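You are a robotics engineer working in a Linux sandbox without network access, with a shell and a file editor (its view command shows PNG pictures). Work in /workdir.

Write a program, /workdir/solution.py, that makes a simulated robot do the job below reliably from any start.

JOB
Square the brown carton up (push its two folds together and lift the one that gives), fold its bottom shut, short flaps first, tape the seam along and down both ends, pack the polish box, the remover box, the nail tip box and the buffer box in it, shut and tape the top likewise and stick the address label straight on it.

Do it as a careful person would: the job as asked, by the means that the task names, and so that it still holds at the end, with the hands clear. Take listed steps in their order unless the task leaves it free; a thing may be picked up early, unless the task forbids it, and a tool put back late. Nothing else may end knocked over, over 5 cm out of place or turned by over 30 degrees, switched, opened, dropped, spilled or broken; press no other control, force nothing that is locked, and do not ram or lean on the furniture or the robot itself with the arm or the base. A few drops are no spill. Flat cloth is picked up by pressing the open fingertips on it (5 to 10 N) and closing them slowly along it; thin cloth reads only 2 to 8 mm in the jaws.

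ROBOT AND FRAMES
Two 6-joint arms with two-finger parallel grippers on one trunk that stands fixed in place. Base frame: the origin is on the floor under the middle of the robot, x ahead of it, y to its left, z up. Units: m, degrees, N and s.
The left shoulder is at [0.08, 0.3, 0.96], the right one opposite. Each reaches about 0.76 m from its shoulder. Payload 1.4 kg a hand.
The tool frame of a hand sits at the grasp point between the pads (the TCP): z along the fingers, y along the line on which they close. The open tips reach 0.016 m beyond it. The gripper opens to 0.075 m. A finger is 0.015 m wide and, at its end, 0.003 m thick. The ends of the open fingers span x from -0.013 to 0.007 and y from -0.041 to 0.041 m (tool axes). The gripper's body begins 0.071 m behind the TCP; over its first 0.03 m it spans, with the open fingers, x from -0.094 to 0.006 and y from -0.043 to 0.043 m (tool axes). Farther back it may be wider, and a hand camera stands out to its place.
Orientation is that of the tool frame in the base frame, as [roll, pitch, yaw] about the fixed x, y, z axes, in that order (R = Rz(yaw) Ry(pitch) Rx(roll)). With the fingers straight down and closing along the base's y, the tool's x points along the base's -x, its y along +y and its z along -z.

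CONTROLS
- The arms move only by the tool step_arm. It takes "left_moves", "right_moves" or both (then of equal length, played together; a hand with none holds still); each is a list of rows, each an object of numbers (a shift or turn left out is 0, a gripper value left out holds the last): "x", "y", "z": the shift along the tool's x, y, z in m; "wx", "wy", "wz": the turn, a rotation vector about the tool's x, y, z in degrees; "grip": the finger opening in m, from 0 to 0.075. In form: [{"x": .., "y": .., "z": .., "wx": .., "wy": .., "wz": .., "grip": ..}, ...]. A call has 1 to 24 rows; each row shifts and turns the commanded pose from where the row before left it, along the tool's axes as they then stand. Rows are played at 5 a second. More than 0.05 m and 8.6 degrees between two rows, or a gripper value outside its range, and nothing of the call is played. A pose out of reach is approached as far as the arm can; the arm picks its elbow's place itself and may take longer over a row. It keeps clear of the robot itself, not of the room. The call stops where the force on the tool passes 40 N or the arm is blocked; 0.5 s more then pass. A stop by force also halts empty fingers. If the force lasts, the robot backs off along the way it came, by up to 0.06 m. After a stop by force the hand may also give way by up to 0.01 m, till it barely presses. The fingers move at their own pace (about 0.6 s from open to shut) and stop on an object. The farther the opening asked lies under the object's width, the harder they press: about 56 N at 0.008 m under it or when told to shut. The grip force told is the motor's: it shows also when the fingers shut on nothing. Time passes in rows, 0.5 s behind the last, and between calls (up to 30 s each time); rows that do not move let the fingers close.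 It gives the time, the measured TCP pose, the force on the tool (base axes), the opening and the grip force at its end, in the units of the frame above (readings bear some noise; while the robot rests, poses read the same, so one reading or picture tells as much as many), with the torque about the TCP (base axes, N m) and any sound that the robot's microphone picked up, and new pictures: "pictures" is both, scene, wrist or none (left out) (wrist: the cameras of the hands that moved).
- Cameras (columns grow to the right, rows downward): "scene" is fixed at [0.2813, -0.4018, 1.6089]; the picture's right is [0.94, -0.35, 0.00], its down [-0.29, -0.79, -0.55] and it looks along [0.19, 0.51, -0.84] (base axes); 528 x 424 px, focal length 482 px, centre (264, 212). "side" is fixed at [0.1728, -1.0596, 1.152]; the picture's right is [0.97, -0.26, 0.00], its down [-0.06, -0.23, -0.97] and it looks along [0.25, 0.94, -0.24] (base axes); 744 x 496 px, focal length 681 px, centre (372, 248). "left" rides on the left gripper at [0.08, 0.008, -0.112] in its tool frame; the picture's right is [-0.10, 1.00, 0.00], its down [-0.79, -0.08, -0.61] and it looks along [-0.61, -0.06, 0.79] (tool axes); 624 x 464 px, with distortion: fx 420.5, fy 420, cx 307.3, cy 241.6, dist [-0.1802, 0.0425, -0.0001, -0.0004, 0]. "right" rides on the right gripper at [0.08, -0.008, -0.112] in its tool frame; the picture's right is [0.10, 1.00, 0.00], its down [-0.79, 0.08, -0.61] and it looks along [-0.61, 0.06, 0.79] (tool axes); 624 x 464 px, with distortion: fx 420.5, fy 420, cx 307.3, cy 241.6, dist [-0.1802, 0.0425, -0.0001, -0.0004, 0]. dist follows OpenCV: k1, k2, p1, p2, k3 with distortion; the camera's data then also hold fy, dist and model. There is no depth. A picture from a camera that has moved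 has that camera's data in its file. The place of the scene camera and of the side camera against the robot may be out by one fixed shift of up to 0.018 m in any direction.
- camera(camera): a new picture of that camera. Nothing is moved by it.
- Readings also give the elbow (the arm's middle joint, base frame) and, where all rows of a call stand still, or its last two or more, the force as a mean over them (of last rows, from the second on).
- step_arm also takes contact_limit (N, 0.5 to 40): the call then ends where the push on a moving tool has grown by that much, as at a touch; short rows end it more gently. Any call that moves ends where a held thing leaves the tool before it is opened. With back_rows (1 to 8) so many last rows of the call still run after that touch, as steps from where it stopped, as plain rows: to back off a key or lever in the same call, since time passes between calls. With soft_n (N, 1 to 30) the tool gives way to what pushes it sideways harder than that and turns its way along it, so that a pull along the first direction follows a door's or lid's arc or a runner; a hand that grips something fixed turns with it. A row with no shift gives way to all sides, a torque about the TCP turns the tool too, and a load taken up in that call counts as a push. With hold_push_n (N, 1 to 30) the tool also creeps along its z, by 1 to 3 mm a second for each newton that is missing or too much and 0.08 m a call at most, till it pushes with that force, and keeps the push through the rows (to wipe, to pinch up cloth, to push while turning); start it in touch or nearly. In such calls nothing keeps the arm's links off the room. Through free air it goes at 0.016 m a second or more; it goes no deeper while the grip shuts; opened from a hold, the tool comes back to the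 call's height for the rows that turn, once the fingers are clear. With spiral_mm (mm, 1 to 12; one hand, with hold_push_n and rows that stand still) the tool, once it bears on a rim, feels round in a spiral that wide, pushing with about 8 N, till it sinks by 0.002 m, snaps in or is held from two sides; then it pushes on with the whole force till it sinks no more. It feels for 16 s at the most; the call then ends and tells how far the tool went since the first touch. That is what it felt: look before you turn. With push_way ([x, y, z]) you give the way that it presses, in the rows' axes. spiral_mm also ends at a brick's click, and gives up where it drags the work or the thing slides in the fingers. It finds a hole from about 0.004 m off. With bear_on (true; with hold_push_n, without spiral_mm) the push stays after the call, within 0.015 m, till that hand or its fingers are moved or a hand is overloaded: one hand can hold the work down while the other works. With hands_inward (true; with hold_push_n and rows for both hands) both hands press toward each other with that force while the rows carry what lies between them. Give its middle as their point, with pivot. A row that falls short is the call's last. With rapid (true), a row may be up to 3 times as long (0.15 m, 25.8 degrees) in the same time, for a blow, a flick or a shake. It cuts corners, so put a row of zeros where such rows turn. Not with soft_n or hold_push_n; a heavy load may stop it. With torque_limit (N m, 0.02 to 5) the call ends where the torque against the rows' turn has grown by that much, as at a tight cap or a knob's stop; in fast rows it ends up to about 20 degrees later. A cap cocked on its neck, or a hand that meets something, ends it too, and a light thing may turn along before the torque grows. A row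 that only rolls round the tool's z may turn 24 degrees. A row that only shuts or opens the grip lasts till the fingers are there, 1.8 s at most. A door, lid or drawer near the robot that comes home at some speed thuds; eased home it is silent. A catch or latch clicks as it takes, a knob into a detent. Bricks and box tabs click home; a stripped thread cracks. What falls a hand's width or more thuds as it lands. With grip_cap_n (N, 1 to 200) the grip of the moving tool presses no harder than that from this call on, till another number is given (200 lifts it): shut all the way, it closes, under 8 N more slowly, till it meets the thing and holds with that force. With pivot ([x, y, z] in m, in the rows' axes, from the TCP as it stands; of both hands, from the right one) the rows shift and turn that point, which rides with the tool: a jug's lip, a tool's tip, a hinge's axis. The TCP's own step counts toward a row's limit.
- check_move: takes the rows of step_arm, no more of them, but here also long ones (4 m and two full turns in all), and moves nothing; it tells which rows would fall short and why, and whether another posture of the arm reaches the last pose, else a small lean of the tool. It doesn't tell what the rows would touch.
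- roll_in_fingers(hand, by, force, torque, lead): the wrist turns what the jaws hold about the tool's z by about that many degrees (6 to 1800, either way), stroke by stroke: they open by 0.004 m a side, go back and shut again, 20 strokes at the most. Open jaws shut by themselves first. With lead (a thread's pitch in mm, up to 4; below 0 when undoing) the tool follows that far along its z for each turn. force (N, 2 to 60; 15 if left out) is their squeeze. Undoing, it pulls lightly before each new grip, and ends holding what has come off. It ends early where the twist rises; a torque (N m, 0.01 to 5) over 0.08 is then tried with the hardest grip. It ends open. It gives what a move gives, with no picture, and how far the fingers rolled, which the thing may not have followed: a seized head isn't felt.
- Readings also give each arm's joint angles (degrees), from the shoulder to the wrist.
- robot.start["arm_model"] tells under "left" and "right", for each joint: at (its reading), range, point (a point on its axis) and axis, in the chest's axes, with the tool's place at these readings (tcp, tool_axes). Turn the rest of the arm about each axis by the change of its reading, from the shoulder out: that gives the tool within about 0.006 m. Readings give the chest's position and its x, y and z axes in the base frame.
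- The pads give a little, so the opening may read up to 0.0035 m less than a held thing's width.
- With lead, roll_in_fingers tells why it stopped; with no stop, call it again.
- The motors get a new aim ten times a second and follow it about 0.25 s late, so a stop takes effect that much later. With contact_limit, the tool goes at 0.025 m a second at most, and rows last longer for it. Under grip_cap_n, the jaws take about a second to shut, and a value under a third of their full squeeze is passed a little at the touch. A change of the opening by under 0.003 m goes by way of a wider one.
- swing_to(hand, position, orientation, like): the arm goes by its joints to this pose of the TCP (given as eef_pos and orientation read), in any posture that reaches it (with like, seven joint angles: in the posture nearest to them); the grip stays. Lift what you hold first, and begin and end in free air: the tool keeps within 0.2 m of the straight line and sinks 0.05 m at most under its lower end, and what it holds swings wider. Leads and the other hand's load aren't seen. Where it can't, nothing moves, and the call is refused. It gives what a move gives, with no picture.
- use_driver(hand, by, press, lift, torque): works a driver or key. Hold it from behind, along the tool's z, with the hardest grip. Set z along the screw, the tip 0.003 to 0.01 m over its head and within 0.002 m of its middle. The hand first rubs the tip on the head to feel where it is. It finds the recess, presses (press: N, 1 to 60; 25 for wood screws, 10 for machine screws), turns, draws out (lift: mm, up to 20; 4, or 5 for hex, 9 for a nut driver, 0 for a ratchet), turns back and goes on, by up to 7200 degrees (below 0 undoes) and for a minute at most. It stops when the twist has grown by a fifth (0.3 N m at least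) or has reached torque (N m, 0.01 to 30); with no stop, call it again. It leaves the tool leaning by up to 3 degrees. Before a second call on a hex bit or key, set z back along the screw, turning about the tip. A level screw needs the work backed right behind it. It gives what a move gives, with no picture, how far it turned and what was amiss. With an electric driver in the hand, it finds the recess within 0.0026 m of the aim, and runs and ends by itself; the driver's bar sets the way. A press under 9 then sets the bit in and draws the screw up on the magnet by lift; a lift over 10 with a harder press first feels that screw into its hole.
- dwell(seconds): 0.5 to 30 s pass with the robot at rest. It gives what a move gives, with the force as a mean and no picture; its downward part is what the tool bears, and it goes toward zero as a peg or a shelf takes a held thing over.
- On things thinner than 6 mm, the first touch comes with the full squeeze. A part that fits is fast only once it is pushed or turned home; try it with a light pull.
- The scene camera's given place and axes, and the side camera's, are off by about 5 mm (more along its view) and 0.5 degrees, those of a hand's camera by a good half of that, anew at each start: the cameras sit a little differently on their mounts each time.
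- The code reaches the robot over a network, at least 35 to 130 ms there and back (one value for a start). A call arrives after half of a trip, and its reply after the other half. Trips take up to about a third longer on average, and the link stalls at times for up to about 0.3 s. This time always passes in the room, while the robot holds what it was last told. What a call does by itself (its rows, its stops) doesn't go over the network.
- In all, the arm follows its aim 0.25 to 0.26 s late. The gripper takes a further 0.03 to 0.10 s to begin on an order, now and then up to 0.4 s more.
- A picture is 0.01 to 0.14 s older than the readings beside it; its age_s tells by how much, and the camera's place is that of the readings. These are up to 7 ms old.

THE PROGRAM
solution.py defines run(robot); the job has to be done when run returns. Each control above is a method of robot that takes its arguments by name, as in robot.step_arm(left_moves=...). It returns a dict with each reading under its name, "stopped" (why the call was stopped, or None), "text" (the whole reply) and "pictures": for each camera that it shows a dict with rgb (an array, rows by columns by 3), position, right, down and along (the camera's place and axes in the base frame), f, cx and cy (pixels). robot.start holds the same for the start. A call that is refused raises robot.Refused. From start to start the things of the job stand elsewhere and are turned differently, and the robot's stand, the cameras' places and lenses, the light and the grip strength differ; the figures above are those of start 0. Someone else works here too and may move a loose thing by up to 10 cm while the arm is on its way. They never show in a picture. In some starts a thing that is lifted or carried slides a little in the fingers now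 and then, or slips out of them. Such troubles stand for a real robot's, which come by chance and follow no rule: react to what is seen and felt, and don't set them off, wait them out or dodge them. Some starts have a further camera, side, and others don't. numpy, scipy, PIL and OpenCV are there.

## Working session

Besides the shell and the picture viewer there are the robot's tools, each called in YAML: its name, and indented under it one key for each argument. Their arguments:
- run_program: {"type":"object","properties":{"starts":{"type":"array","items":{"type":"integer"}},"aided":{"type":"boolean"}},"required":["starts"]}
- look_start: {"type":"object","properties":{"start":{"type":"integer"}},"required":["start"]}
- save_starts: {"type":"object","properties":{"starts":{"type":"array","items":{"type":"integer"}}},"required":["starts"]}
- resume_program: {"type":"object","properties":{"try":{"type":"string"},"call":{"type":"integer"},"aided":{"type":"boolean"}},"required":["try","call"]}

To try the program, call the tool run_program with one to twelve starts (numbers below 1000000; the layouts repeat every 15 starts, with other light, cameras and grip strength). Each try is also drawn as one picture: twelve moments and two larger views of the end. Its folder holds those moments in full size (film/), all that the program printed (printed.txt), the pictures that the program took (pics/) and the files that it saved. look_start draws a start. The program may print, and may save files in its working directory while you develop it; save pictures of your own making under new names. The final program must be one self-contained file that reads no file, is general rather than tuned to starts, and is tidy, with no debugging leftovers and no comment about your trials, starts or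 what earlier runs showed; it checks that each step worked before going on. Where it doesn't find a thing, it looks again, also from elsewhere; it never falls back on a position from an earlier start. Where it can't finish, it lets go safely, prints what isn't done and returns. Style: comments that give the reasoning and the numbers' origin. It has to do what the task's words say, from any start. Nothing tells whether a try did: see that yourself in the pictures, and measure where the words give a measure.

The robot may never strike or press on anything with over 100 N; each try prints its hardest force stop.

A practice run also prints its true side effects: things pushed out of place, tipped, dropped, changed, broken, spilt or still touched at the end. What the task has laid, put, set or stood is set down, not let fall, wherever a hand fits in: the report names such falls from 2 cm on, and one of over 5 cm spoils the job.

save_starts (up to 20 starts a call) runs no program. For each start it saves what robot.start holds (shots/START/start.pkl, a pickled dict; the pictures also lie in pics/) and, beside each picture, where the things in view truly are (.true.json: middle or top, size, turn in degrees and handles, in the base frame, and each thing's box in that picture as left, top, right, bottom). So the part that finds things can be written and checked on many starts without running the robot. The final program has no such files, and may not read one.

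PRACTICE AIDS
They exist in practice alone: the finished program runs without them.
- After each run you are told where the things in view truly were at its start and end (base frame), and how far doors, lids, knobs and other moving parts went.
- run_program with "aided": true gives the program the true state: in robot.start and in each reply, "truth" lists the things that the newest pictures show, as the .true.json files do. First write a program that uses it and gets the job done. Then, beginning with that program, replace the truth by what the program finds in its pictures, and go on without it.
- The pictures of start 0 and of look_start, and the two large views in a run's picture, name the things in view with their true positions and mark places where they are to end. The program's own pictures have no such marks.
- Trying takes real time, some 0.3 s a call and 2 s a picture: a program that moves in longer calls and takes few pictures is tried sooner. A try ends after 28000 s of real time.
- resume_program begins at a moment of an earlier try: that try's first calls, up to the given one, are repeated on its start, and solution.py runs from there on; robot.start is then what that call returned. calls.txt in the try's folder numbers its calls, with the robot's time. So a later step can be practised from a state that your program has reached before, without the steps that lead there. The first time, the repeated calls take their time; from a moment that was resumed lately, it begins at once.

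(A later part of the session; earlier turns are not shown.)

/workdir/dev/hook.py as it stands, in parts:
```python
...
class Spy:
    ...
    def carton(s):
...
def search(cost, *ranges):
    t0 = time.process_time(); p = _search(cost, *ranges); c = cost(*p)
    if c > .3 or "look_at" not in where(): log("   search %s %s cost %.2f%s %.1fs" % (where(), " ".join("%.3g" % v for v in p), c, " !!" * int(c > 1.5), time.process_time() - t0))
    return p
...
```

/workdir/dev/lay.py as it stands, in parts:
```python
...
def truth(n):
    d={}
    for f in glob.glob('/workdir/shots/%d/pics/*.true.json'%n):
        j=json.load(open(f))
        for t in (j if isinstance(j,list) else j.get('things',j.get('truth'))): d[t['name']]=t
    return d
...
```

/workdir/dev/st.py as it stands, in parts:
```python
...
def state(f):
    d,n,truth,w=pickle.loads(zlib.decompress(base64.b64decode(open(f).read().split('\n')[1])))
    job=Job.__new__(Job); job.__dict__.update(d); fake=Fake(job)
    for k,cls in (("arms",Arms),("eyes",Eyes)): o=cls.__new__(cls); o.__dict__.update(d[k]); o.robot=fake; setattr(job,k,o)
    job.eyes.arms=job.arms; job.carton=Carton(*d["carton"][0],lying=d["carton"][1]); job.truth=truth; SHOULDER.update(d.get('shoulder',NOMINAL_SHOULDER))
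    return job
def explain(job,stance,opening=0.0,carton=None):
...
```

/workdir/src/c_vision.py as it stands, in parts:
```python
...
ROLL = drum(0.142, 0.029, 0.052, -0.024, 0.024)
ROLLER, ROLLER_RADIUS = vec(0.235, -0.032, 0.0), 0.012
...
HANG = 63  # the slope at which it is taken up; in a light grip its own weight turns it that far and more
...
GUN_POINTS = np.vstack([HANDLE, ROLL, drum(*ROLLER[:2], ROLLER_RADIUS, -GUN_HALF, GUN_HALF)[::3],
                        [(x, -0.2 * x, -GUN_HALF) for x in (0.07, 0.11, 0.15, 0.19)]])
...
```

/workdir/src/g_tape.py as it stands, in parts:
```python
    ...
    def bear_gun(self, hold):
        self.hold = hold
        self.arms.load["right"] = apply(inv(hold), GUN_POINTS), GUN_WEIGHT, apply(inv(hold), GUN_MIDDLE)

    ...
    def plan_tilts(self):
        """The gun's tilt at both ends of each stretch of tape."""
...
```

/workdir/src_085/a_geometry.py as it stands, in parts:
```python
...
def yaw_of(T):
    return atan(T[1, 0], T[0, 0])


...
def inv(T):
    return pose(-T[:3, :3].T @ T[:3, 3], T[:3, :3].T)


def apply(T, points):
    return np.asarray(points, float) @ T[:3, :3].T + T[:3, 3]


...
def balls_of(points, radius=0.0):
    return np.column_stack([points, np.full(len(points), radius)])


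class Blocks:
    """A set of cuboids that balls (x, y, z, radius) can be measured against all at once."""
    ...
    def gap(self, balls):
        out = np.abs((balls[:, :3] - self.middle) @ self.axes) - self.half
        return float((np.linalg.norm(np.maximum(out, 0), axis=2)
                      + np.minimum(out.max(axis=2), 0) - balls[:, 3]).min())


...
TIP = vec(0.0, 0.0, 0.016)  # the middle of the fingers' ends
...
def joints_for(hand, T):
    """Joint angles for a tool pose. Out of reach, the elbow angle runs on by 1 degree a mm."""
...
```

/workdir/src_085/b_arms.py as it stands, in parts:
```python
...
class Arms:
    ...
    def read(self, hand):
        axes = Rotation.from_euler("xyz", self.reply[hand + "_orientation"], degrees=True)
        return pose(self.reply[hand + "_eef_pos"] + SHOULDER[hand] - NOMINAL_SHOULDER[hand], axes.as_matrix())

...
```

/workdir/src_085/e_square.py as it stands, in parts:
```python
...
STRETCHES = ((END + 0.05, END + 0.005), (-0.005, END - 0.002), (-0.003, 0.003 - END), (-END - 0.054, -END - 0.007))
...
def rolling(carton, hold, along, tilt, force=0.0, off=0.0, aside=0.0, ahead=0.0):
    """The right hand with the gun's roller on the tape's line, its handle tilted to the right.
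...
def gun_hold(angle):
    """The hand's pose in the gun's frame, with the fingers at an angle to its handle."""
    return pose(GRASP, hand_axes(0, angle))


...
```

```bash
cd /workdir; for d in runs/08[02]_start*; do echo -n "${d##*start}: "; awk '/^== stick_label/ {s=1} s' $d/log.txt | grep -e 'choose:[0-9]*<\(stick\|press\)_label' | sed 's/.*label:[0-9]*//' | tr '\n' ' '; awk '/^== stick_label/ {s=1} s' $d/log.txt | grep -e 'choose:[0-9]*<\(stick\|press\)_label' -A7 | grep '^#[0-9]* t[0-9]* \(stick\|press\)_label' | grep ' R\[' | head -2 | sed -E 's/.*R\[/R[/; s/\|.*//' | tr '\n' ' '; echo; done
```

```text
30:  80.4 51.2 cost 0.49 0.1s R[.385 .024 .846] e[4 3 2] F[0 0 1] w20  R[.384 .023 .845] e[7 6 5] F[1 1 4] w20  
31:  117 71.1 cost 0.52 0.3s R[.435 -.214 .843] e[0 1 -1] F[0 -1 0] w20  R[.434 -.213 .842] e[0 2 -1] F[-1 0 0] w20  
32:  85.4 57 cost 0.14 0.1s R[.448 -.054 .845] e[1 -1 1] F[-1 -1 0] w20  R[.447 -.054 .844] e[3 1 3] F[1 1 2] w20  
33:  92.2 36.6 cost 0.48 0.1s R[.359 -.281 .852] e[0 0 1] F[0 0 1] w0  R[.359 -.281 .852] e[0 0 1] F[0 0 0] w6  
35:  102 50 cost 0.36 0.1s R[.393 -.097 .846] e[1 1 0] F[-2 0 -1] w20  R[.392 -.097 .845] e[1 3 2] F[2 1 2] w19  
36:  34.2 50.4 cost 0.66 0.3s R[.338 -.156 .844] e[-1 1 0] F[-1 0 2] w20  R[.338 -.156 .844] e[5 3 4] F[0 -1 6] w20  
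37:  98.7 50.6 cost 0.58 0.3s R[.423 -.136 .848] e[-2 4 2] F[1 0 0] w20  R[.422 -.139 .845] e[-1 4 2] F[-1 0 0] w20  
39:  42 49.2 cost 0.82 0.3s R[.505 -.146 .846] e[0 2 3] F[-1 0 0] w21  R[.504 -.147 .845] e[6 4 7] F[1 0 2] w21  
41: 
42:  94 56.1 cost 0.25 0.1s R[.379 -.113 .847] e[-2 -1 2] F[0 0 0] w20  R[.377 -.115 .845] e[-1 0 2] F[0 0 0] w20  
43:  67.4 50 cost 0.77 0.2s R[.354 -.124 .847] e[-2 1 2] F[0 0 0] w20  R[.351 -.127 .845] e[0 2 4] F[0 0 4] w20  
44:  75.4 49.1 cost 0.46 0.1s R[.42 -.076 .846] e[0 1 1] F[0 0 3] w20  R[.419 -.076 .845] e[3 5 4] F[1 0 6] w20  
46:  115 63.4 cost 0.29 0.1s R[.458 -.186 .844] e[-3 2 1] F[1 0 2] w20  R[.458 -.186 .841] e[-3 3 5] F[-3 0 6] w20  
47: 
48: 
49: 
50:  105 49 cost 0.47 0.1s R[.383 -.109 .847] e[0 1 3] F[-1 1 0] w20  R[.383 -.11 .844] e[0 4 7] F[0 0 6] w20  
52:  98.6 52.2 cost 0.33 0.1s R[.43 -.142 .843] e[0 -1 0] F[0 -1 0] w20  R[.43 -.142 .84 ] e[0 1 4] F[0 -2 9] w19  
53:  76.3 58 cost 3.27 !! 0.3s R[.306 -.213 .858] e[-1 3 0] F[0 1 1] w0  R[.306 -.213 .858] e[-1 2 0] F[0 0 1] w6  
55:  88.5 51.5 cost 0.44 0.1s R[.383 .004 .846] e[0 0 3] F[0 1 3] w20  R[.381 .005 .844] e[2 5 9] F[-4 -4 11] w20  
56:  94.2 42.2 cost 2.86 !! 0.2s R[.389 -.199 .851] e[3 1 0] F[0 0 0] w0  R[.388 -.199 .851] e[2 1 0] F[0 1 0] w6  
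57:  78.3 50.2 cost 0.57 0.1s R[.379 -.11 .845] e[3 2 2] F[-2 -1 7] w20  R[.379 -.11 .843] e[6 5 7] F[-2 -5 18] w20  
58: 
59:  75.7 50.9 cost 0.42 0.1s R[.424 -.076 .845] e[1 -1 2] F[-1 0 6] w20  R[.423 -.076 .844] e[4 3 9] F[-2 -4 10] w20  
```

```bash
cd /workdir; grep -l "tape has gaps" runs/0[78]*_start*/log.txt; for d in runs/08[02]_start*; do n=$(grep -c 'fit.*bare_stretches' $d/log.txt); echo -n "${d##*start}:$((n/3)) "; done; echo; grep -e '^==' -e '   bare' runs/082_start{46,52,57}/log.txt runs/080_start{31,37,42}/log.txt | grep -v -e survey -e square -e stand_ -e shut_fl -e pack -e label -e clear | cut -c1-110; sed -n 1,16p src/e_square.py; sed -n '/^def rolling/,/^def gun_hold/p' src/e_square.py
```

```text
runs/072_start0/log.txt
runs/075_start20/log.txt
runs/076_start17/log.txt
30:1 31:2 32:1 33:1 35:1 36:1 37:2 39:1 41:0 42:1 43:1 44:1 46:2 47:0 48:0 49:0 50:1 52:2 53:1 55:1 56:1 57:1 58:0 59:1 
runs/082_start46/log.txt:== tape_seam (call 138)
runs/082_start46/log.txt:== job.tape_seam( ) (call 428)
runs/082_start46/log.txt:   bare 0.121 [0.679 0.722 0.638] [0.452 0.412 0.503]
runs/082_start46/log.txt:   bare 0.128 [0.75  0.726 0.642] [0.466 0.412 0.505]
runs/082_start52/log.txt:== tape_seam (call 191)
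runs/082_start52/log.txt:== job.tape_seam( ) (call 616)
runs/082_start52/log.txt:   bare 0.121 [0.808 0.817 0.795] [0.394 0.394 0.399]
runs/082_start57/log.txt:== tape_seam (call 129)
runs/082_start57/log.txt:== job.tape_seam( ) (call 452)
runs/080_start31/log.txt:== tape_seam (call 136)
runs/080_start31/log.txt:== job.tape_seam( ) (call 456)
runs/080_start31/log.txt:   bare 0.121 [0.729 0.762 0.681] [0.459 0.432 0.508]
runs/080_start37/log.txt:== tape_seam (call 225)
runs/080_start37/log.txt:   bare 0.134 [0.755 0.718 0.756] [0.407 0.425 0.406]
runs/080_start37/log.txt:   bare 0.140 [0.751 0.727 0.758] [0.412 0.421 0.407]
runs/080_start37/log.txt:   bare 0.145 [0.755 0.726 0.764] [0.411 0.421 0.406]
runs/080_start37/log.txt:== job.tape_seam( ) (call 579)
runs/080_start37/log.txt:   bare 0.121 [0.727 0.731 0.717] [0.448 0.452 0.45 ]
runs/080_start42/log.txt:== tape_seam (call 124)
runs/080_start42/log.txt:== job.tape_seam( ) (call 429)


# ---------------------------------------------------------------------------------------------
# The job.
# ---------------------------------------------------------------------------------------------

# The tape's line from left to right: the left wall, the two halves of the seam and the right wall.
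# Each stretch is rolled toward the carton's edge, where it does no harm if the roller slips over.
STRETCHES = ((END + 0.05, END + 0.005), (-0.005, END - 0.002), (-0.003, 0.003 - END), (-END - 0.054, -END - 0.007))
# The gun's (preferred, least, most) tilt at their ends: beyond these it touches the carton or the left hand.
TILTS = (((8, -10, 14), (14, -10, 20)), ((30, 10, 55), (35, 10, 55)),
         ((45, 38, 60), (45, 38, 60)), ((56, 48, 70), (56, 48, 70)))
OFF_TAPE, ON_TAPE = -0.06, -0.018  # where, across the seam, the left hand holds the carton down
CLAMPS = (-45, -75, -25), (32, 15, 38), (32, 15, 38), (0.5, -1, 1)  # the ranges of how in clamping
LONG_FLAP = {"left": FAR, "right": NEAR}  # which hand folds which

def rolling(carton, hold, along, tilt, force=0.0, off=0.0, aside=0.0, ahead=0.0):
    """The right hand with the gun's roller on the tape's line, its handle tilted to the right.

    along counts from the middle of the seam to the left, and on down the end walls.
    """
    rim, s = carton.rim, math.copysign(1, along)
    outward = turn(X, -s * 90 * ramp(abs(along), END - 0.001, END + 0.001)) @ UP
    place = vec(aside, s * min(abs(along), END), CARD - max(0.0, abs(along) - END)) + ahead * np.cross(outward, X)
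    axes = np.column_stack([(0, sin(tilt), -cos(tilt)), (0, cos(tilt), sin(tilt)), X])
    T = rim @ tip_pose(place + (ROLLER_RADIUS + off) * outward, axes, ROLLER) @ hold
    return {"right": pushing("right", T, -force * rim[:3, :3] @ outward, apply(inv(hold), ROLLER))}


def gun_hold(angle):
```

```bash
cd /workdir; for r in 082_start46 082_start57; do echo == $r; awk '/^== job.tape_seam/ {s=1} s' runs/$r/log.txt | awk '/steady:.*<lay_tape/ {n++} n>=2' | grep -e '^#.* roll:' -e 'roller off' -e 'steady:' -e '   bare' | paste -sd' ' | sed 's/ #/\n#/g' | sed -E 's/ t[0-9]+ / /; s/<lay_tape:[0-9]+//; s/ [bflr][BT]-?[0-9]+//g; s/ +/ /g; s/\| C[^y]*y[-0-9]* p[-0-9]* r[-0-9]* w[0-9]*//; s/(sound|heard)[^:]*:/~/' | cut -c1-170 | head -46; done
```

```text
== 082_start46
#490 steady:1925 L[.461 -.09 .839] e[24 -30 57] F[0 0 16] w0 
#491 roll:1883 R[.534 .013 1.052] e[-3 -4 0] F[-3 -3 4] w22 ~ snap roller off [11 1 12] true [ 0 8 16] 
#492 roll:1883 R[.529 .003 1.051] e[9 17 15] F[1 3 6] w22 roller off [16 7 11] true [ 2 18 15] 
#493 roll:1883 R[.525 -.001 1.048] e[18 33 22] F[0 4 8] w22 roller off [17 0 8] true [ 1 18 15] 
#494 roll:1883 R[.511 -.017 1.044] e[8 31 -2] F[1 6 -4] w22  ~ rip roller off [-11 -21 -16] true [-30 2 -13] 
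#495 roll:1892 R[.529 .002 1.063] e[-5 -2 -13] F[-1 -1 -5] w22 bare 0.121 [0.679 0.722 0.638] [0.452 0.412 0.503] bare 0.128 [0.75 0.726 0.642] [0.466 0.412 0.505]
#518 steady:1925<tape_seam:1967 L[.48 -.083 .845] e[5 -22 21] F[-3 2 16] w52 
#548 steady:1925 L[.419 -.084 .841] e[19 -27 50] F[-3 2 17] w0 
#552 steady:1925 L[.459 -.095 .84 ] e[21 -27 54] F[-2 1 16] w0 
#553 roll:1883 R[.525 -.012 1.037] e[-7 -3 -14] F[-2 -1 -5] w22  roller off [1 0 0] true [ 0 0 -2] 
#554 roll:1883 R[.521 -.023 1.034] e[0 17 -7] F[2 3 -3] w22 roller off [ 0 -2 -2] true [-6 1 -4] 
#555 roll:1883 R[.519 -.026 1.034] e[10 41 0] F[4 8 -4] w22 ~ rip roller off [ -3 -11 -2] true [-5 1 -3] 
#556 roll:1883 R[.519 -.035 1.055] e[10 41 -1] F[2 6 -5] w22 ~ rip roller off [ -1 -10 -3] true [-7 0 -5] 
#557 roll:1883 R[.518 -.047 1.085] e[10 36 4] F[3 6 2] w22 ~ rip roller off [ 4 -15 3] true [ 0 -4 2] 
#558 roll:1892 R[.521 -.026 1.076] e[-7 -3 -15] F[0 0 -6] w22 ~ snap
#559 roll:1883 R[.518 -.009 1.037] e[-6 -2 -13] F[-2 -1 -5] w22  roller off [0 0 0] true [-2 0 -2] 
#560 roll:1883 R[.513 -.022 1.035] e[1 16 -6] F[2 5 -3] w22 roller off [ 0 -3 -1] true [-5 1 -5] 
#561 roll:1883 R[.511 -.024 1.034] e[10 41 0] F[3 8 -3] w22 ~ rip roller off [ -3 -11 -2] true [-7 1 -2] 
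#562 roll:1883 R[.511 -.032 1.055] e[9 41 -1] F[2 8 -4] w22 ~ rip roller off [ -3 -10 -3] true [-7 0 -5] 
#563 roll:1883 R[.511 -.043 1.082] e[9 38 2] F[2 4 -2] w22 ~ rip roller off [ 0 -12 0] true [-3 -1 0] 
#564 roll:1892 R[.521 -.027 1.075] e[-7 -4 -15] F[0 -3 -4] w22 
#565 roll:1883 R[.533 -.012 1.038] e[-6 -2 -13] F[-2 -2 -5] w22 ~ snap roller off [0 2 1] true [ 0 1 -2] 
#566 roll:1883 R[.529 -.026 1.034] e[1 16 -6] F[1 5 -3] w22 roller off [ 1 -3 -2] true [-3 2 -5] 
#567 roll:1883 R[.526 -.029 1.034] e[10 40 1] F[0 4 -5] w22 ~ rip roller off [ -2 -11 -2] true [-6 3 -2] 
#568 roll:1883 R[.525 -.036 1.054] e[9 41 -1] F[1 6 -5] w22 ~ rip roller off [ -4 -10 -4] true [-9 0 -5] 
#569 roll:1883 R[.526 -.047 1.08 ] e[10 38 1] F[1 6 -3] w22 ~ rip roller off [ 1 -11 0] true [-3 1 -2] 
#570 roll:1892 R[.521 -.025 1.075] e[-7 -2 -15] F[1 1 -3] w22 ~ rip
== 082_start57
#546 steady:1925 L[.342 -.069 .838] e[20 -30 56] F[-1 1 14] w0 
#547 roll:1883 R[.419 .048 1.039] e[-4 -6 -12] F[0 -2 -5] w22 roller off [ 2 -4 0] true [-1 0 -3] 
#548 roll:1883 R[.415 .037 1.039] e[2 15 -5] F[0 0 -6] w22 roller off [ 0 -7 -1] true [-6 2 -3] 
#549 roll:1883 R[.413 .033 1.04 ] e[7 33 0] F[1 4 -5] w22 ~ rip roller off [ 0 -16 0] true [-8 0 -1] 
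#550 roll:1883 R[.409 .025 1.057] e[5 34 -4] F[2 5 -6] w22 ~ snap, rip roller off [ -2 -16 -5] true [-10 1 -7] 
#551 roll:1883 R[.408 .016 1.082] e[5 33 -4] F[2 7 -4] w22 ~ rip roller off [ -2 -16 -3] true [-11 0 -4] 
#552 roll:1892 R[.414 .034 1.085] e[-5 -5 -12] F[0 -2 -6] w22 
```

```bash
cd /workdir; for d in runs/08[02]_start*; do echo -n "${d##*start}: "; grep -e 'choose:[0-9]*<plan_steadying' $d/log.txt | sed 's/.*steadying:[0-9]*//; s/ [0-9.]*s$/;/' | tr '\n' ' '; echo; done; grep -e '^#48[0-9] ' -e '^#49[01] ' -A1 runs/082_start46/log.txt | sed -E 's/ [bflr][BT]-?[0-9]+//g' | cut -c1-170; grep -n "GUN_POINTS\|^ROLL\|^LEAD\|^HANDLE\|^HUB\|^NOSE\|^GUN_" src/c_vision.py; ls runs/082_start46/film
```

```text
30:  0.0356 1.76 14.8 cost 0.01;  0.0364 2.32 14.8 cost 0.01; 
31:  0.0359 1.12 13.8 cost 0.01;  0.0374 -6.67 15 cost 0.00;  0.0348 -4.96 13.8 cost 0.02; 
32:  0.0342 0.904 14.1 cost 0.02;  0.0367 -1.41 14.9 cost 0.01; 
33:  0 -17.2 12 cost 0.84;  0.0342 -9.8 12 cost 1.07; 
35:  0.0366 0.684 15.9 cost 0.01;  0.0376 -7.87 16.2 cost 0.00; 
36:  0.0345 1.15 15 cost 0.02;  0.0323 -9.67 12 cost 0.18; 
37:  0.037 1.49 16.9 cost 0.01;  0.037 -4.04 15.4 cost 0.01;  0.0354 -4.87 15.9 cost 0.02;  0.0367 -8.24 16.7 cost 0.01; 
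39:  0.037 2.1 14.9 cost 0.01;  0.0353 -6.66 15.5 cost 0.02; 
41:  0.00121 -14.4 12 cost 0.39; 
42:  0.0373 3.24 14.7 cost 0.01;  0 -25.2 12 cost 0.85; 
43:  0.036 1.92 15.3 cost 0.01;  0 -26.7 12 cost 1.01; 
44:  0.0371 1.69 15.2 cost 0.00;  0.0362 2.79 14.9 cost 0.01; 
46:  0.035 2.69 14.1 cost 0.02;  0.0348 -8.63 14.6 cost 0.02;  0.0354 -2.63 12.4 cost 0.01; 
47: 
48: 
49:  0.0358 1.37 15.1 cost 0.01;  0.0337 3.08 13.7 cost 0.03; 
50:  0.0359 1.16 15.7 cost 0.01;  0.0363 -6.44 12.8 cost 0.01; 
52:  0.0362 2.42 15.9 cost 0.01;  0.0361 -4.8 15.4 cost 0.01;  0.0362 -6.27 16.3 cost 0.01; 
53:  0.000258 -1.03 26.1 cost 1.32;  0.0296 -11.7 12 cost 0.35; 
55:  0.000437 -16.9 12 cost 0.67;  0.035 1.87 14.2 cost 0.02; 
56:  0.0342 -3.05 12 cost 0.17;  0.0353 1.47 16 cost 0.02; 
57:  0.0355 2.44 13.8 cost 0.02;  0 -25 12 cost 0.95; 
58:  0.0368 3.03 15.8 cost 0.01; 
59:  0.0355 1.97 14.7 cost 0.01;  0.0349 2.41 14.7 cost 0.02; 
#480 t1064 roll:1883<lay_tape:1954 R[.465 -.231 1.077] e[-3 0 -5] F[0 -1 -2] w22 heard: rip
   roller off [-4 -7 -6] true [-4 -2 -1] 
#481 t1066 roll:1883<lay_tape:1954 R[.468 -.228 1.075] e[6 4 14] F[-1 -1 4] w22 
   roller off [-4 -6 -9] true [-2  0 -1] 
#482 t1067 roll:1883<lay_tape:1954 R[.478 -.208 1.075] e[8 4 15] F[-2 0 3] w22 heard: rip
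   roller off [ 1 -3 -9] true [ 5  0 -1] 
#483 t1068 roll:1883<lay_tape:1954 R[.483 -.188 1.076] e[9 4 16] F[-1 0 2] w22 heard: rip
   roller off [ 2 -1 -9] true [ 7  2 -1] 
#484 t1070 roll:1883<lay_tape:1954 R[.486 -.17 1.076] e[9 4 17] F[0 -2 3] w22 heard: rip
   roller off [ 1 -1 -9] true [3 4 0] 
#485 t1071 roll:1883<lay_tape:1954 R[.49 -.152 1.076] e[9 4 17] F[-1 -1 3] w22 heard: rip
   roller off [ 1 -2 -9] true [ 4  2 -1] 
#486 t1072 roll:1883<lay_tape:1954 R[.494 -.134 1.076] e[10 5 17] F[-1 -2 4] w22 heard: rip
   roller off [ 1 -2 -9] true [ 3  2 -1] 
#487 t1074 roll:1883<lay_tape:1954 R[.494 -.11 1.068] e[6 10 10] F[0 1 -1] w22 heard: rip
   roller off [-14   2 -16] true [-16  11  -9] 
#488 t1076 roll:1892<lay_tape:1954 R[.498 -.121 1.099] e[-7 -5 -22] F[1 2 -4] w22 
#489 t1081 lay_tape:1956<despite_slips:1820 L[.424 -.082 .859] e[0 -2 -2] F[1 0 -1] w0 R[.526 -.006 1.085] e[-6 -3 -14] F[-1 -1 -5] w22 
#490 t1084 steady:1925<lay_tape:1957 L[.461 -.09 .839] e[24 -30 57] F[0 0 16] w0 
#491 t1087 roll:1883<lay_tape:1958 R[.534 .013 1.052] e[-3 -4 0] F[-3 -3 4] w22 heard: snap
   roller off [11  1 12] true [ 0  8 16] 
250:HANDLE = cuboid(-0.06, 0.06, -0.011, 0.011, -0.017, 0.017)
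251:HUB = drum(0.142, 0.029, 0.036, 0.024, 0.027)
252:ROLL = drum(0.142, 0.029, 0.052, -0.024, 0.024)
253:ROLLER, ROLLER_RADIUS = vec(0.235, -0.032, 0.0), 0.012
254:LEAD = np.vstack([drum(*ROLLER[:2], ROLLER_RADIUS, -0.024, 0.024), ROLL[4:6]])  # tape from roll to roller
257:GUN_HALF = 0.029  # half its thickness
258:NOSE = ROLLER + (ROLLER_RADIUS, 0, -GUN_HALF)  # what stays on the board when the handle is lifted
259:GUN_POINTS = np.vstack([HANDLE, ROLL, drum(*ROLLER[:2], ROLLER_RADIUS, -GUN_HALF, GUN_HALF)[::3],
261:GUN_WEIGHT, GUN_MIDDLE = 4.7, vec(0.11, 0.015, 0.0)
262:GUN_BOARD = cuboid(-0.06, 0.28, -0.068, 0.092, -GUN_HALF - 0.05, -GUN_HALF)
00_0s.png
01_72s.png
02_149s.png
03_271s.png
04_501s.png
05_627s.png
06_711s.png
07_843s.png
08_1016s.png
09_1179s.png
10_1309s.png
11_1404s.png
```

```bash
cd /workdir; cat > dev/x28.py <<'EOF'
exec(open('/workdir/dev/st.py').read())
import sys
for f in sorted(glob.glob('runs/08[02]_start*/state_jobshut_flaps.txt')):
    job=state(f); job.things.pop('gun',None); job.bear_gun(gun_hold(-HANG)); t=job.plan_tilts()
    ex=[(s,e,round(t[s,e]),explain(job,job.rolling(STRETCHES[s][e],t[s,e],off=.012),0,job.carton)) for s in range(4) for e in (0,1)]
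    print(f.split('/')[1],int(f.split('/')[1].split('start')[1])%15,job.carton.values[:3].round(2),t[0],[x for x in ex if x[3]])
EOF
python3 dev/x28.py | cut -c1-260; sed -n '/def shutting_spot/,/^    def [a-z_]*(self.*):$/p' src/e_square.py src/f_close.py src/h_pack.py | head -50
```

```text
080_start30 0 [ 0.42  0.02 -8.69] [14.   16.25] [(3, 0, 51, 'r q2=162')]
080_start31 1 [  0.47  -0.13 -15.82] [ 2.  12.5] []
080_start32 2 [ 0.43 -0.02 -8.49] [11.  12.5] []
080_start33 3 [  0.37  -0.03 -14.05] [ 8.  12.5] [(3, 0, 48, 'r q2=166'), (3, 1, 56, 'r q2=162')]
080_start35 5 [  0.4   -0.08 -15.57] [ 8.  12.5] [(3, 0, 48, 'r q2=161')]
080_start36 6 [  0.39  -0.07 -15.18] [ 8.  12.5] [(3, 0, 48, 'r q2=162')]
080_start37 7 [  0.43  -0.07 -12.94] [ 8.  12.5] [(3, 0, 54, 'r q2=162')]
080_start39 9 [  0.41  -0.09 -17.42] [ 8.  12.5] [(3, 0, 48, 'r q2=162')]
080_start42 12 [  0.37  -0.08 -14.97] [ 8.  12.5] [(3, 0, 48, 'r q2=162')]
080_start43 13 [  0.36  -0.1  -14.88] [ 8.  12.5] [(3, 0, 51, 'r q2=161')]
080_start44 14 [ 0.42  0.01 -9.71] [14.   16.25] [(3, 0, 54, 'r q2=163')]
082_start46 1 [  0.47  -0.12 -15.13] [ 2.  12.5] []
082_start49 4 [  0.43  -0.   -11.33] [14.   16.25] [(3, 0, 51, 'r q2=162')]
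082_start50 5 [  0.39  -0.08 -17.18] [ 8.  12.5] [(3, 0, 48, 'r q2=163')]
082_start52 7 [  0.41  -0.09 -14.66] [ 8.  12.5] []
082_start53 8 [  0.38  -0.05 -14.35] [ 8.  12.5] [(3, 0, 48, 'r q2=165')]
082_start55 10 [  0.42   0.   -10.57] [14.   16.25] [(3, 0, 51, 'r q2=162')]
082_start56 11 [  0.42  -0.01 -11.78] [11.   16.25] [(3, 0, 48, 'r q2=162')]
082_start57 12 [  0.37  -0.08 -14.81] [ 8.  12.5] [(3, 0, 48, 'r q2=162')]
082_start59 14 [ 0.43  0.01 -9.3 ] [14.   16.25] [(3, 0, 56, 'r q2=162')]
    def shutting_spot(self):
        """Where the wrists can best turn to the long flaps and the gun still reaches the left wall."""
        blocks, (x, y, yaw) = self.blocks(), self.work_spot()

        def cost(x, y, yaw, *dips):
            carton = self.carton.at(level(x, y, yaw))
            groups = [[by_long_flap(carton, hand, angle, dip, back) for angle, back in ((0, 0), (0, 0.04), (74, 0))]
                      for hand, dip in zip(SIDE, dips)]
            if min(carton.lower) < 60:  # it is turned over from there
                groups.append([clamping(carton.with_flaps(*[90] * 4), carton.spot, 0, (-50, 38, 38, 0), out=0.02)])
            total = sum(self.strain(stances, blocks) for stances in groups + [[by_short_flaps(carton, 55)]])
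            self.bear_gun(gun_hold(3 - HANG))
            total += self.strain([rolling(carton, self.hold, *end, off=0.008, aside=stray)
                                  for end in zip(STRETCHES[0], (12, 20)) for stray in (-0.005, 0.005)], blocks)
            del self.arms.load["right"]
            return total + self.crowding(carton)

        return level(*search(cost, (x, x - 0.07, x + 0.05), (min(y, -0.05), min(y, -0.05) - 0.12, y + 0.04),
                             (yaw - 7, yaw - 22, yaw + 8), (18, -5, 30), (8, -12, 30))[:3])

    def fold_short_flaps(self):
```

```bash
cd /workdir; grep -n "FEEDER\|LABEL_ON" src/c_vision.py; cat > dev/x29.py <<'EOF'
exec(open('/workdir/dev/st.py').read())
job=state('runs/082_start46/state_jobshut_flaps.txt')
print(job.places['label'][:3,3],yaw_of(job.places['label'])); print(job.things['feeder'][0].round(3))
for k in ('label feeder','address label'): print(job.truth[k])
job.things.pop('gun',None); job.bear_gun(gun_hold(-HANG))
T=job.rolling(STRETCHES[0][0],2,off=.012)['right']; print(apply(T,TIP), joints_for('right',T)); G=T@inv(job.hold); print(apply(G,ROLLER), apply(G,ROLL).min(0),apply(G,ROLL).max(0), Blocks(job.things['feeder']).gap(balls_of(apply(G,GUN_POINTS))))
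EOF
python3 dev/x29.py; grep -e 'measure_hold' runs/082_start46/log.txt | grep fit | cut -c1-150; cp runs/082_start46/film/08_1016s.png v/a.png
```

```text
246:FEEDER = cuboid(-0.021, 0.097, -0.06, 0.06, -0.075, 0.0)
247:LABEL_ON_BOARD = vec(0.068, -0.019, 0.081)
[0.476 0.129 0.821] -91.24798290388163
[[0.416 0.152 0.746]
 [0.416 0.152 0.821]
 [0.536 0.149 0.746]
 [0.536 0.149 0.821]
 [0.414 0.034 0.746]
 [0.414 0.034 0.821]
 [0.534 0.031 0.746]
 [0.534 0.031 0.821]]
{'name': 'label feeder', 'centre': [0.48, 0.091, 0.783], 'size': [0.12, 0.118, 0.075], 'yaw': 178.0, 'tilt': 0, 'foot_top_z': [0.746, 0.821], 'n': 424}
{'name': 'address label', 'centre': [0.481, 0.129, 0.821], 'size': [0.06, 0.09, 0.0], 'yaw': 178.0, 'tilt': 0, 'foot_top_z': [0.82, 0.822], 'n': 428}
[0.534 0.02  1.028] [ 47.193  39.033  56.105  41.539 141.416  41.898]
[0.506 0.003 0.793] [0.484 0.003 0.836] [0.558 0.115 0.94 ] 0.01117781287014484
   fit63 measure_hold:1859<lay_tape:1933 tape m0.45 -0.004 -0.6 0.1s true (None, None)
   fit64 measure_hold:1859<lay_tape:1933 tape m0.97 -0.008 0.3 0.0s true (None, None)
   fit119 measure_hold:1859<lay_tape:1933 tape m0.48 -0.005 0.4 0.1s true (None, None)
   fit120 measure_hold:1859<lay_tape:1933 tape m0.97 -0.007 0.2 0.0s true (None, None)
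   fit139 measure_hold:1859<lay_tape:1933 tape m0.54 -0.001 -0.0 0.1s true (None, None)
   fit140 measure_hold:1859<lay_tape:1933 tape m0.94 -0.001 0.4 0.0s true (None, None)
```

View /workdir/v/a.png

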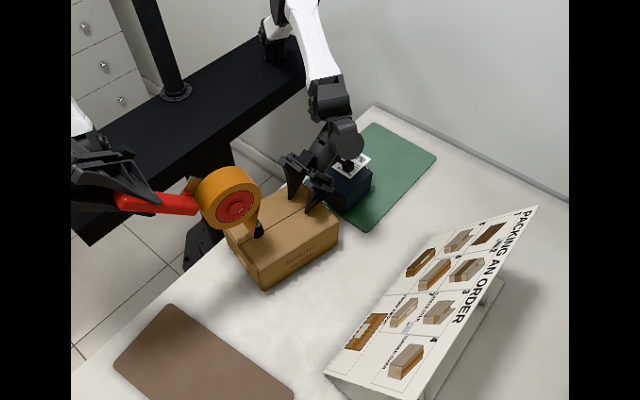

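```bash
cd /workdir; sed -n 248,262p src/c_vision.py; cat >> dev/x29.py <<'EOF'
for t in (-4,2,8,14,20):
  for off in (0,.012,.02):
    st=job.rolling(STRETCHES[0][0],t,off=off); G=st['right']@inv(job.hold); B=Blocks(job.things['feeder']); g=[B.gap(balls_of([p])) for p in apply(G,GUN_POINTS)]
    print(t,off,round(min(g),3),GUN_POINTS[np.argmin(g)].round(3),explain(job,st,0,job.carton))
EOF
python3 dev/x29.py | tail -15; sed -n '/def work_spot/,/^$/p;' src/e_square.py; sed -n '/def work_spot/,+22p' src/e_square.py | tail -18; ls runs/082_start46/fit119.jpg runs/082_start46/fit120.jpg; cp runs/082_start46/fit120.jpg v/a.jpg
```

```text
# The gun lies on its side. Its frame is in the middle of its handle, x toward the roller, z up.
HANDLE = cuboid(-0.06, 0.06, -0.011, 0.011, -0.017, 0.017)
HUB = drum(0.142, 0.029, 0.036, 0.024, 0.027)
ROLL = drum(0.142, 0.029, 0.052, -0.024, 0.024)
ROLLER, ROLLER_RADIUS = vec(0.235, -0.032, 0.0), 0.012
LEAD = np.vstack([drum(*ROLLER[:2], ROLLER_RADIUS, -0.024, 0.024), ROLL[4:6]])  # tape from roll to roller
GRASP = vec(-0.006, 0.0, 0.008)  # where the pads hold it, and what it swivels about
HANG = 63  # the slope at which it is taken up; in a light grip its own weight turns it that far and more
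GUN_HALF = 0.029  # half its thickness
NOSE = ROLLER + (ROLLER_RADIUS, 0, -GUN_HALF)  # what stays on the board when the handle is lifted
GUN_POINTS = np.vstack([HANDLE, ROLL, drum(*ROLLER[:2], ROLLER_RADIUS, -GUN_HALF, GUN_HALF)[::3],
                        [(x, -0.2 * x, -GUN_HALF) for x in (0.07, 0.11, 0.15, 0.19)]])
GUN_WEIGHT, GUN_MIDDLE = 4.7, vec(0.11, 0.015, 0.0)
GUN_BOARD = cuboid(-0.06, 0.28, -0.068, 0.092, -GUN_HALF - 0.05, -GUN_HALF)
-4 0 0.009 [ 0.194  0.029 -0.024] r q2=38; r fing-feeder 6
-4 0.012 0.009 [ 0.194  0.029 -0.024] r q2=28; r fing-feeder 1
-4 0.02 0.003 [ 0.229 -0.022 -0.029] r q2=21; r fing-feeder -2
2 0 0.015 [ 0.194  0.029 -0.024] 
2 0.012 0.011 [ 0.241 -0.022 -0.029] 
2 0.02 0.003 [ 0.241 -0.022 -0.029] r q2=52; r fing-feeder 3
8 0 0.021 [ 0.194  0.029 -0.024] 
8 0.012 0.011 [ 0.241 -0.022 -0.029] 
8 0.02 0.003 [ 0.241 -0.022 -0.029] r fing-feeder 3
14 0 0.022 [ 0.241 -0.022 -0.029] 
14 0.012 0.01 [ 0.241 -0.022 -0.029] 
14 0.02 0.002 [ 0.241 -0.022 -0.029] r fing-feeder 2
20 0 0.022 [ 0.241 -0.022 -0.029] 
20 0.012 0.01 [ 0.241 -0.022 -0.029] 
20 0.02 0.002 [ 0.241 -0.022 -0.029] r fing-feeder 2
    def work_spot(self):
        """Where both hands reach the carton best: near the robot's middle, facing between the arms."""
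        x, y = search(lambda x, y: self.crowding(Carton(x, y + 0.03, -10, 90)),
                      (max(self.edge + 0.14, 0.36), self.edge + 0.13, self.edge + 0.26), (0.0, -0.3, 0.0))
        return x, y, sum(atan(y - shoulder[1], x - shoulder[0]) for shoulder in SHOULDER.values()) / 2

    def work_spot(self):
        """Where both hands reach the carton best: near the robot's middle, facing between the arms."""
        x, y = search(lambda x, y: self.crowding(Carton(x, y + 0.03, -10, 90)),
                      (max(self.edge + 0.14, 0.36), self.edge + 0.13, self.edge + 0.26), (0.0, -0.3, 0.0))
        return x, y, sum(atan(y - shoulder[1], x - shoulder[0]) for shoulder in SHOULDER.values()) / 2

    def stand_bottom_up(self):
        self.turn_over(corner=15, flaps=5)

    def stand_upright(self):
        self.turn_over(flaps=5)
        self.turn_over(flaps=8)
runs/082_start46/fit119.jpg
runs/082_start46/fit120.jpg
```

View /workdir/runs/082_start46/fit119.jpg

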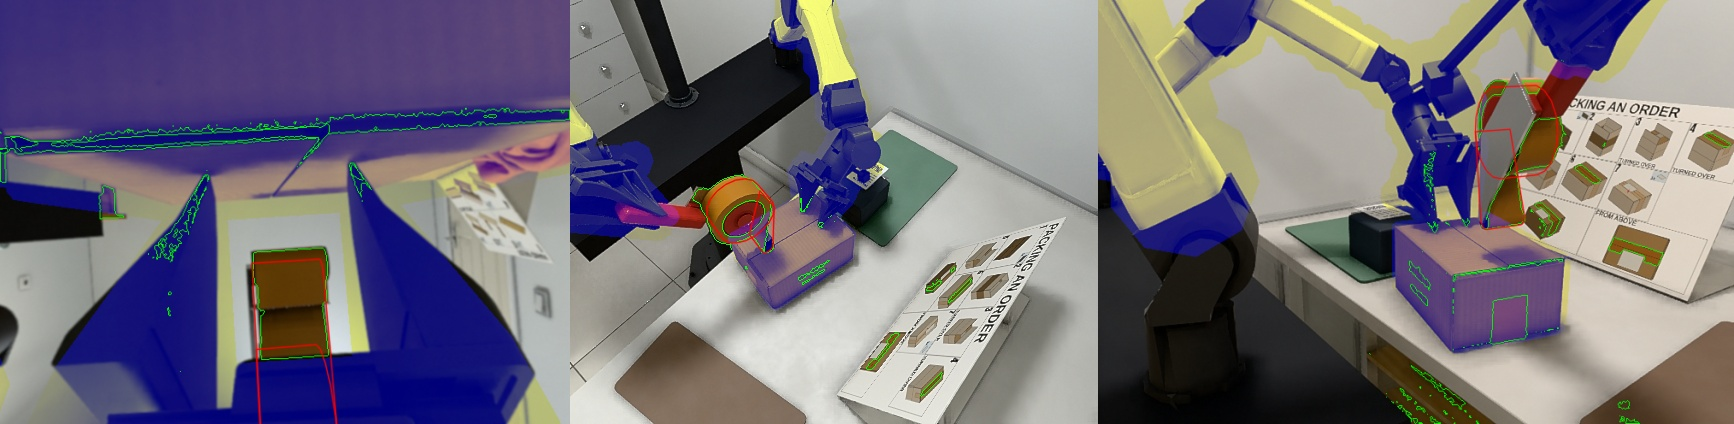

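```bash
cd /workdir; for r in 082_start46 080_start31 082_start52 080_start37; do echo $r; awk '/^== job.tape_seam/ {s=1} /^== stick/ {s=0} s' runs/$r/log.txt | grep -e 'fit.*fit_carton.*lay_tape' | sed -E 's/ [bflr][BT]-?[0-9]+//g' | cut -c1-150; done; for r in 080_start31 082_start52; do echo == $r; awk '/^== job.tape_seam/ {s=1} s' runs/$r/log.txt | awk '/steady:.*<lay_tape/ {n++} n==2' | grep -e '^#.* roll:' -e 'roller off' -e 'steady:' -e '   bare' | paste -sd' ' | sed 's/ #/\n#/g' | sed -E 's/ t[0-9]+ / /; s/<lay_tape:[0-9]+//; s/ [bflr][BT]-?[0-9]+//g; s/ +/ /g; s/\| C[^y]*y[-0-9]* p[-0-9]* r[-0-9]* w[0-9]*//; s/(sound|heard)[^:]*:/~/; s/right hand out.*roller/CUT roller/' | cut -c1-170 | head -16; done
cat > dev/x28.py <<'EOF'
exec(open('/workdir/dev/st.py').read())
import sys
line=np.array([(*p,z) for p in np.linspace((.243,-.023),(.182,.062),12) for z in (-.024,0,.024)])
for f in sorted(glob.glob('runs/08[02]_start*/state_jobshut_flaps.txt')):
    job=state(f); job.things.pop('gun',None); job.bear_gun(gun_hold(-HANG)); t=job.plan_tilts(); B=Blocks(job.things['feeder'])
    g=[round(1000*B.gap(balls_of(apply(job.rolling(STRETCHES[0][0],t[0,0],off=off)['right']@inv(job.hold),line)))) for off in (0,.012)]
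    L=open(f.replace('state_jobshut_flaps','log')).read().split('== job.tape_seam')[1]; L=re.split(r'steady:\d+<lay_tape',L)[2]
    print(f.split('/')[1],int(f.split('/')[1].split('start')[1])%15,job.carton.values[:3].round(2),t[0],g,re.search('roller off.*',L).group(0))
EOF
python3 dev/x28.py
```

```text
082_start46
   fit108 fit_carton:962<lay_tape:1931 card m0.99 0.471 -0.128 -14.0 0.2s true C[ 0.471 -0.129  0.79 ] y-14 p-90 r0 w88
   fit121 fit_carton:962<lay_tape:1950 card m0.96 0.472 -0.128 -14.3 0.1s true C[ 0.471 -0.128  0.79 ] y-14 p-90 r-0 w88
   fit131 fit_carton:962<lay_tape:1931 card m0.98 0.469 -0.135 -15.6 0.2s true C[ 0.468 -0.135  0.79 ] y-16 p-90 r0 w88
   fit141 fit_carton:962<lay_tape:1950 card m0.96 0.468 -0.134 -15.5 0.1s true C[ 0.468 -0.135  0.79 ] y-16 p-90 r0 w88
080_start31
   fit94 fit_carton:946<lay_tape:1901 card m0.94 0.464 -0.128 -13.9 0.2s true C[ 0.465 -0.132  0.79 ] y-15 p-90 r-0 w88
   fit105 fit_carton:946<lay_tape:1920 card m0.99 0.465 -0.127 -15.1 0.1s true C[ 0.465 -0.13   0.79 ] y-15 p-90 r0 w88
   fit111 fit_carton:946<lay_tape:1901 card m0.95 0.463 -0.135 -15.8 0.2s true C[ 0.463 -0.137  0.79 ] y-16 p-90 r0 w88
   fit117 fit_carton:946<lay_tape:1920 card m0.99 0.462 -0.134 -16.5 0.1s true C[ 0.463 -0.136  0.79 ] y-16 p-90 r0 w88
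082_start52
   fit161 fit_carton:962<lay_tape:1931 card m0.98 0.416 -0.087 -12.9 0.2s true C[ 0.415 -0.088  0.79 ] y-14 p-90 r0 w88
   fit171 fit_carton:962<lay_tape:1950 card m0.98 0.417 -0.086 -11.4 0.1s true C[ 0.415 -0.086  0.79 ] y-12 p-90 r0 w88
   fit178 fit_carton:962<lay_tape:1931 card m0.98 0.416 -0.086 -12.0 0.2s true C[ 0.415 -0.086  0.79 ] y-12 p-90 r-0 w88
   fit188 fit_carton:962<lay_tape:1950 card m0.98 0.416 -0.084 -11.1 0.1s true C[ 0.414 -0.085  0.79 ] y-12 p-90 r0 w88
080_start37
   fit108 fit_carton:946<lay_tape:1901 card m0.95 0.432 -0.076 -11.8 0.2s true C[ 0.431 -0.077  0.79 ] y-12 p-90 r-0 w88
   fit114 fit_carton:946<lay_tape:1920 card m0.90 0.428 -0.080 -11.9 0.1s true C[ 0.431 -0.076  0.79 ] y-11 p-90 r-0 w88
   fit120 fit_carton:946<lay_tape:1901 card m0.96 0.433 -0.078 -11.3 0.1s true C[ 0.431 -0.076  0.79 ] y-11 p-90 r-0 w88
   fit151 fit_carton:946<lay_tape:1920 card m0.90 0.428 -0.079 -11.5 0.1s true C[ 0.43  -0.075  0.79 ] y-11 p-90 r0 w88
== 080_start31
#526 steady:1895 L[.452 -.083 .839] e[21 -26 55] F[0 1 15] w0 
#527 roll:1853 R[.527 .011 1.053] e[-5 -5 2] F[-3 0 6] w22 ~ snap roller off [11 0 14] true [ 0 11 16] 
#528 roll:1853 R[.523 .001 1.051] e[9 16 17] F[0 3 9] w22 roller off [17 6 12] true [ 0 21 15] 
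#529 roll:1853 R[.52 -.002 1.049] e[19 33 23] F[0 4 9] w22 roller off [18 0 10] true [ 0 20 15] 
#530 roll:1853 R[.502 -.019 1.044] e[5 29 -2] F[2 6 -4] w22  ~ rip roller off [-13 -24 -16] true [-34 1 -14] 
#531 roll:1862 R[.522 -. 1.062] e[-6 -4 -12] F[-2 -1 -6] w22 bare 0.121 [0.729 0.762 0.681] [0.459 0.432 0.508]
#551 steady:1895<tape_seam:1937 L[.472 -.083 .841] e[3 -21 22] F[1 0 16] w52 
== 082_start52
#695 steady:1925 L[.404 -.045 .838] e[19 -23 44] F[-2 0 16] w0 
#696 roll:1883 R[.457 .038 1.009] e[-13 -8 -42] F[0 0 -4] w22 ~ snap roller off [-15 -19 -26] true [-19 -9 -19] 
#697 roll:1892 R[.456 .041 1.008] e[-14 -8 -43] F[0 -1 -5] w22 
#698 roll:1883 R[.449 .04 1.008] e[-13 -7 -43] F[1 4 -4] w22 roller off [-15 -19 -28] true [-16 -9 -21] 
#699 roll:1892 R[.457 .04 1.008] e[-13 -8 -43] F[-1 -2 -6] w22 
#700 roll:1883 R[.465 .037 1.009] e[-12 -7 -43] F[-1 2 -4] w22 roller off [-14 -20 -27] true [-20 -10 -20] 
#701 roll:1892 R[.458 .04 1.009] e[-12 -9 -43] F[0 -1 -5] w22 
#702 roll:1883 R[.451 .041 1.008] e[-2 -8 -43] F[2 2 -4] w22 CUT roller off [ -4 -19 -28] true [ -5 -9 -21] 
#703 roll:1892 R[.451 .041 1.008] e[-19 -7 -44] F[0 1 -5] w22 right hand out of reach, approached as far as the arm can: row 1 (row 1: the arm would meet the other arm; s
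#704 roll:1883 R[.48 .036 1.036] e[-7 -7 -16] F[-1 -2 -6] w22 roller off [ -1 -19 0] true [ -7 -10 5] 
#705 roll:1883 R[.479 .026 1.036] e[-2 15 -3] F[0 6 -3] w22  ~ rip roller off [ -1 -11 0] true [-4 1 7] 
#706 roll:1883 R[.477 .022 1.035] e[2 33 3] F[1 8 -4] w22 ~ rip roller off [ -4 -21 -1] true [-1 2 9] 
#707 roll:1883 R[.479 .015 1.058] e[2 34 3] F[1 8 -4] w22 roller off [ -1 -20 -1] true [ 0 2 10] 
#708 roll:1883 R[.474 -.033 1.083] e[-2 -3 0] F[0 2 1] w22 ~ snap roller off [ 12 -121 8] true [ 9 -110 14] 
#709 roll:1892 R[.461 .025 1.08 ] e[-6 -6 -18] F[1 2 -4] w22 bare 0.121 [0.808 0.817 0.795] [0.394 0.394 0.399]
#729 steady:1925<tape_seam:1967 L[.424 -.028 .84 ] e[7 -15 18] F[-2 1 13] w52 
080_start30 0 [ 0.42  0.02 -8.69] [14.   16.25] [125, 117] roller off [1 2 3] true [11  9  2] 
080_start31 1 [  0.47  -0.13 -15.82] [ 2.  12.5] [-6, -10] roller off [11  0 14] true [ 0 11 16] 
080_start32 2 [ 0.43 -0.02 -8.49] [11.  12.5] [16, 14] roller off [ 0 -1  2] true [0 3 0] 
080_start33 3 [  0.37  -0.03 -14.05] [ 8.  12.5] [34, 27] roller off [ 0 -1  1] true [-5 -5  1] 
080_start35 5 [  0.4   -0.08 -15.57] [ 8.  12.5] [65, 62] roller off [ 1 -3  2] true [ 6  9 -8] 
080_start36 6 [  0.39  -0.07 -15.18] [ 8.  12.5] [146, 134] roller off [-3 -1 -1] true [ 2 -4 -1] 
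080_start37 7 [  0.43  -0.07 -12.94] [ 8.  12.5] [148, 137] roller off [-24 -12 -30] true [-31 -10 -26] 
080_start39 9 [  0.41  -0.09 -17.42] [ 8.  12.5] [145, 135] roller off [3 0 3] true [ 13   7 -12] 
080_start42 12 [  0.37  -0.08 -14.97] [ 8.  12.5] [57, 53] roller off [-1 -3  4] true [-1  3  0] 
080_start43 13 [  0.36  -0.1  -14.88] [ 8.  12.5] [64, 60] roller off [-4 -3  1] true [-5  3  0] 
080_start44 14 [ 0.42  0.01 -9.71] [14.   16.25] [200, 188] roller off [-1  0  4] true [4 4 1] 
082_start46 1 [  0.47  -0.12 -15.13] [ 2.  12.5] [-7, -12] roller off [11  1 12] true [ 0  8 16] 
082_start49 4 [  0.43  -0.   -11.33] [14.   16.25] [136, 131] roller off [-1 -2  0] true [-3 -3 -1] 
082_start50 5 [  0.39  -0.08 -17.18] [ 8.  12.5] [69, 65] roller off [-1 -2  2] true [1 4 0] 
082_start52 7 [  0.41  -0.09 -14.66] [ 8.  12.5] [169, 157] roller off [-15 -19 -26] true [-19  -9 -19] 
082_start53 8 [  0.38  -0.05 -14.35] [ 8.  12.5] [129, 121] roller off [ 0 -1  2] true [0 4 0] 
082_start55 10 [  0.42   0.   -10.57] [14.   16.25] [116, 108] roller off [ 0 -2  4] true [ 3  4 -1] 
082_start56 11 [  0.42  -0.01 -11.78] [11.   16.25] [34, 25] roller off [ 0 -3  1] true [-1  4  0] 
082_start57 12 [  0.37  -0.08 -14.81] [ 8.  12.5] [57, 53] roller off [ 2 -4  0] true [-1  0 -3] 
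082_start59 14 [ 0.43  0.01 -9.3 ] [14.   16.25] [199, 188] roller off [ 1 -1  0] true [ 2  5 -1] 
```

```bash
cd /workdir; grep -e '^#69[0-5] ' runs/082_start52/log.txt | sed -E 's/ [bflr][BT]-?[0-9]+//g' | cut -c1-330; echo; grep -e '^#63[0-6] ' runs/080_start37/log.txt | sed -E 's/ [bflr][BT]-?[0-9]+//g' | cut -c1-330; grep -c STOP runs/082_start52/log.txt
```

```text
#690 t1431 roll:1883<lay_tape:1954 R[.438 -.113 1.067] e[4 3 11] F[-1 -2 5] w22 heard: rip
#691 t1433 roll:1883<lay_tape:1954 R[.441 -.095 1.067] e[4 3 11] F[0 -2 6] w22 heard: rip
#692 t1434 roll:1883<lay_tape:1954 R[.438 -.066 1.057] e[-1 14 0] F[1 3 0] w22 heard: rip
#693 t1437 roll:1892<lay_tape:1954 R[.432 -.086 1.072] e[-11 -9 -47] F[0 1 1] w22 STOP stopped in row 8 (right hand): the arm was blocked; the commanded pose is now the measured 
#694 t1442 lay_tape:1956<despite_slips:1820 L[.364 -.037 .854] e[-3 2 -8] F[0 0 -1] w0 R[.456 .028 1.054] e[-12 -8 -45] F[0 0 -6] w22 
#695 t1445 steady:1925<lay_tape:1957 L[.404 -.045 .838] e[19 -23 44] F[-2 0 16] w0 

#630 t1296 roll:1853<lay_tape:1924 R[.45 -.087 1.067] e[4 4 10] F[0 -2 7] w22 heard: rip
#631 t1298 roll:1853<lay_tape:1924 R[.453 -.068 1.067] e[3 5 9] F[-1 -3 7] w22 heard: rip
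#632 t1300 roll:1862<lay_tape:1924 R[.446 -.076 1.076] e[-10 -6 -44] F[0 1 -2] w22 
#633 t1305 lay_tape:1926<despite_slips:1790 L[.376 -.03 .853] e[-3 3 -9] F[0 0 -2] w0 R[.465 .037 1.049] e[-14 -6 -49] F[0 -1 -5] w22 heard: snap
#634 t1308 steady:1895<lay_tape:1927 L[.416 -.039 .837] e[21 -24 45] F[-1 2 17] w0 
#635 t1310 roll:1853<lay_tape:1928 R[.465 .048 1.006] e[-17 -3 -46] F[0 0 -4] w22 
#636 t1311 roll:1862<lay_tape:1928 R[.466 .05 1.005] e[-16 -4 -47] F[1 2 -5] w22 
26
```

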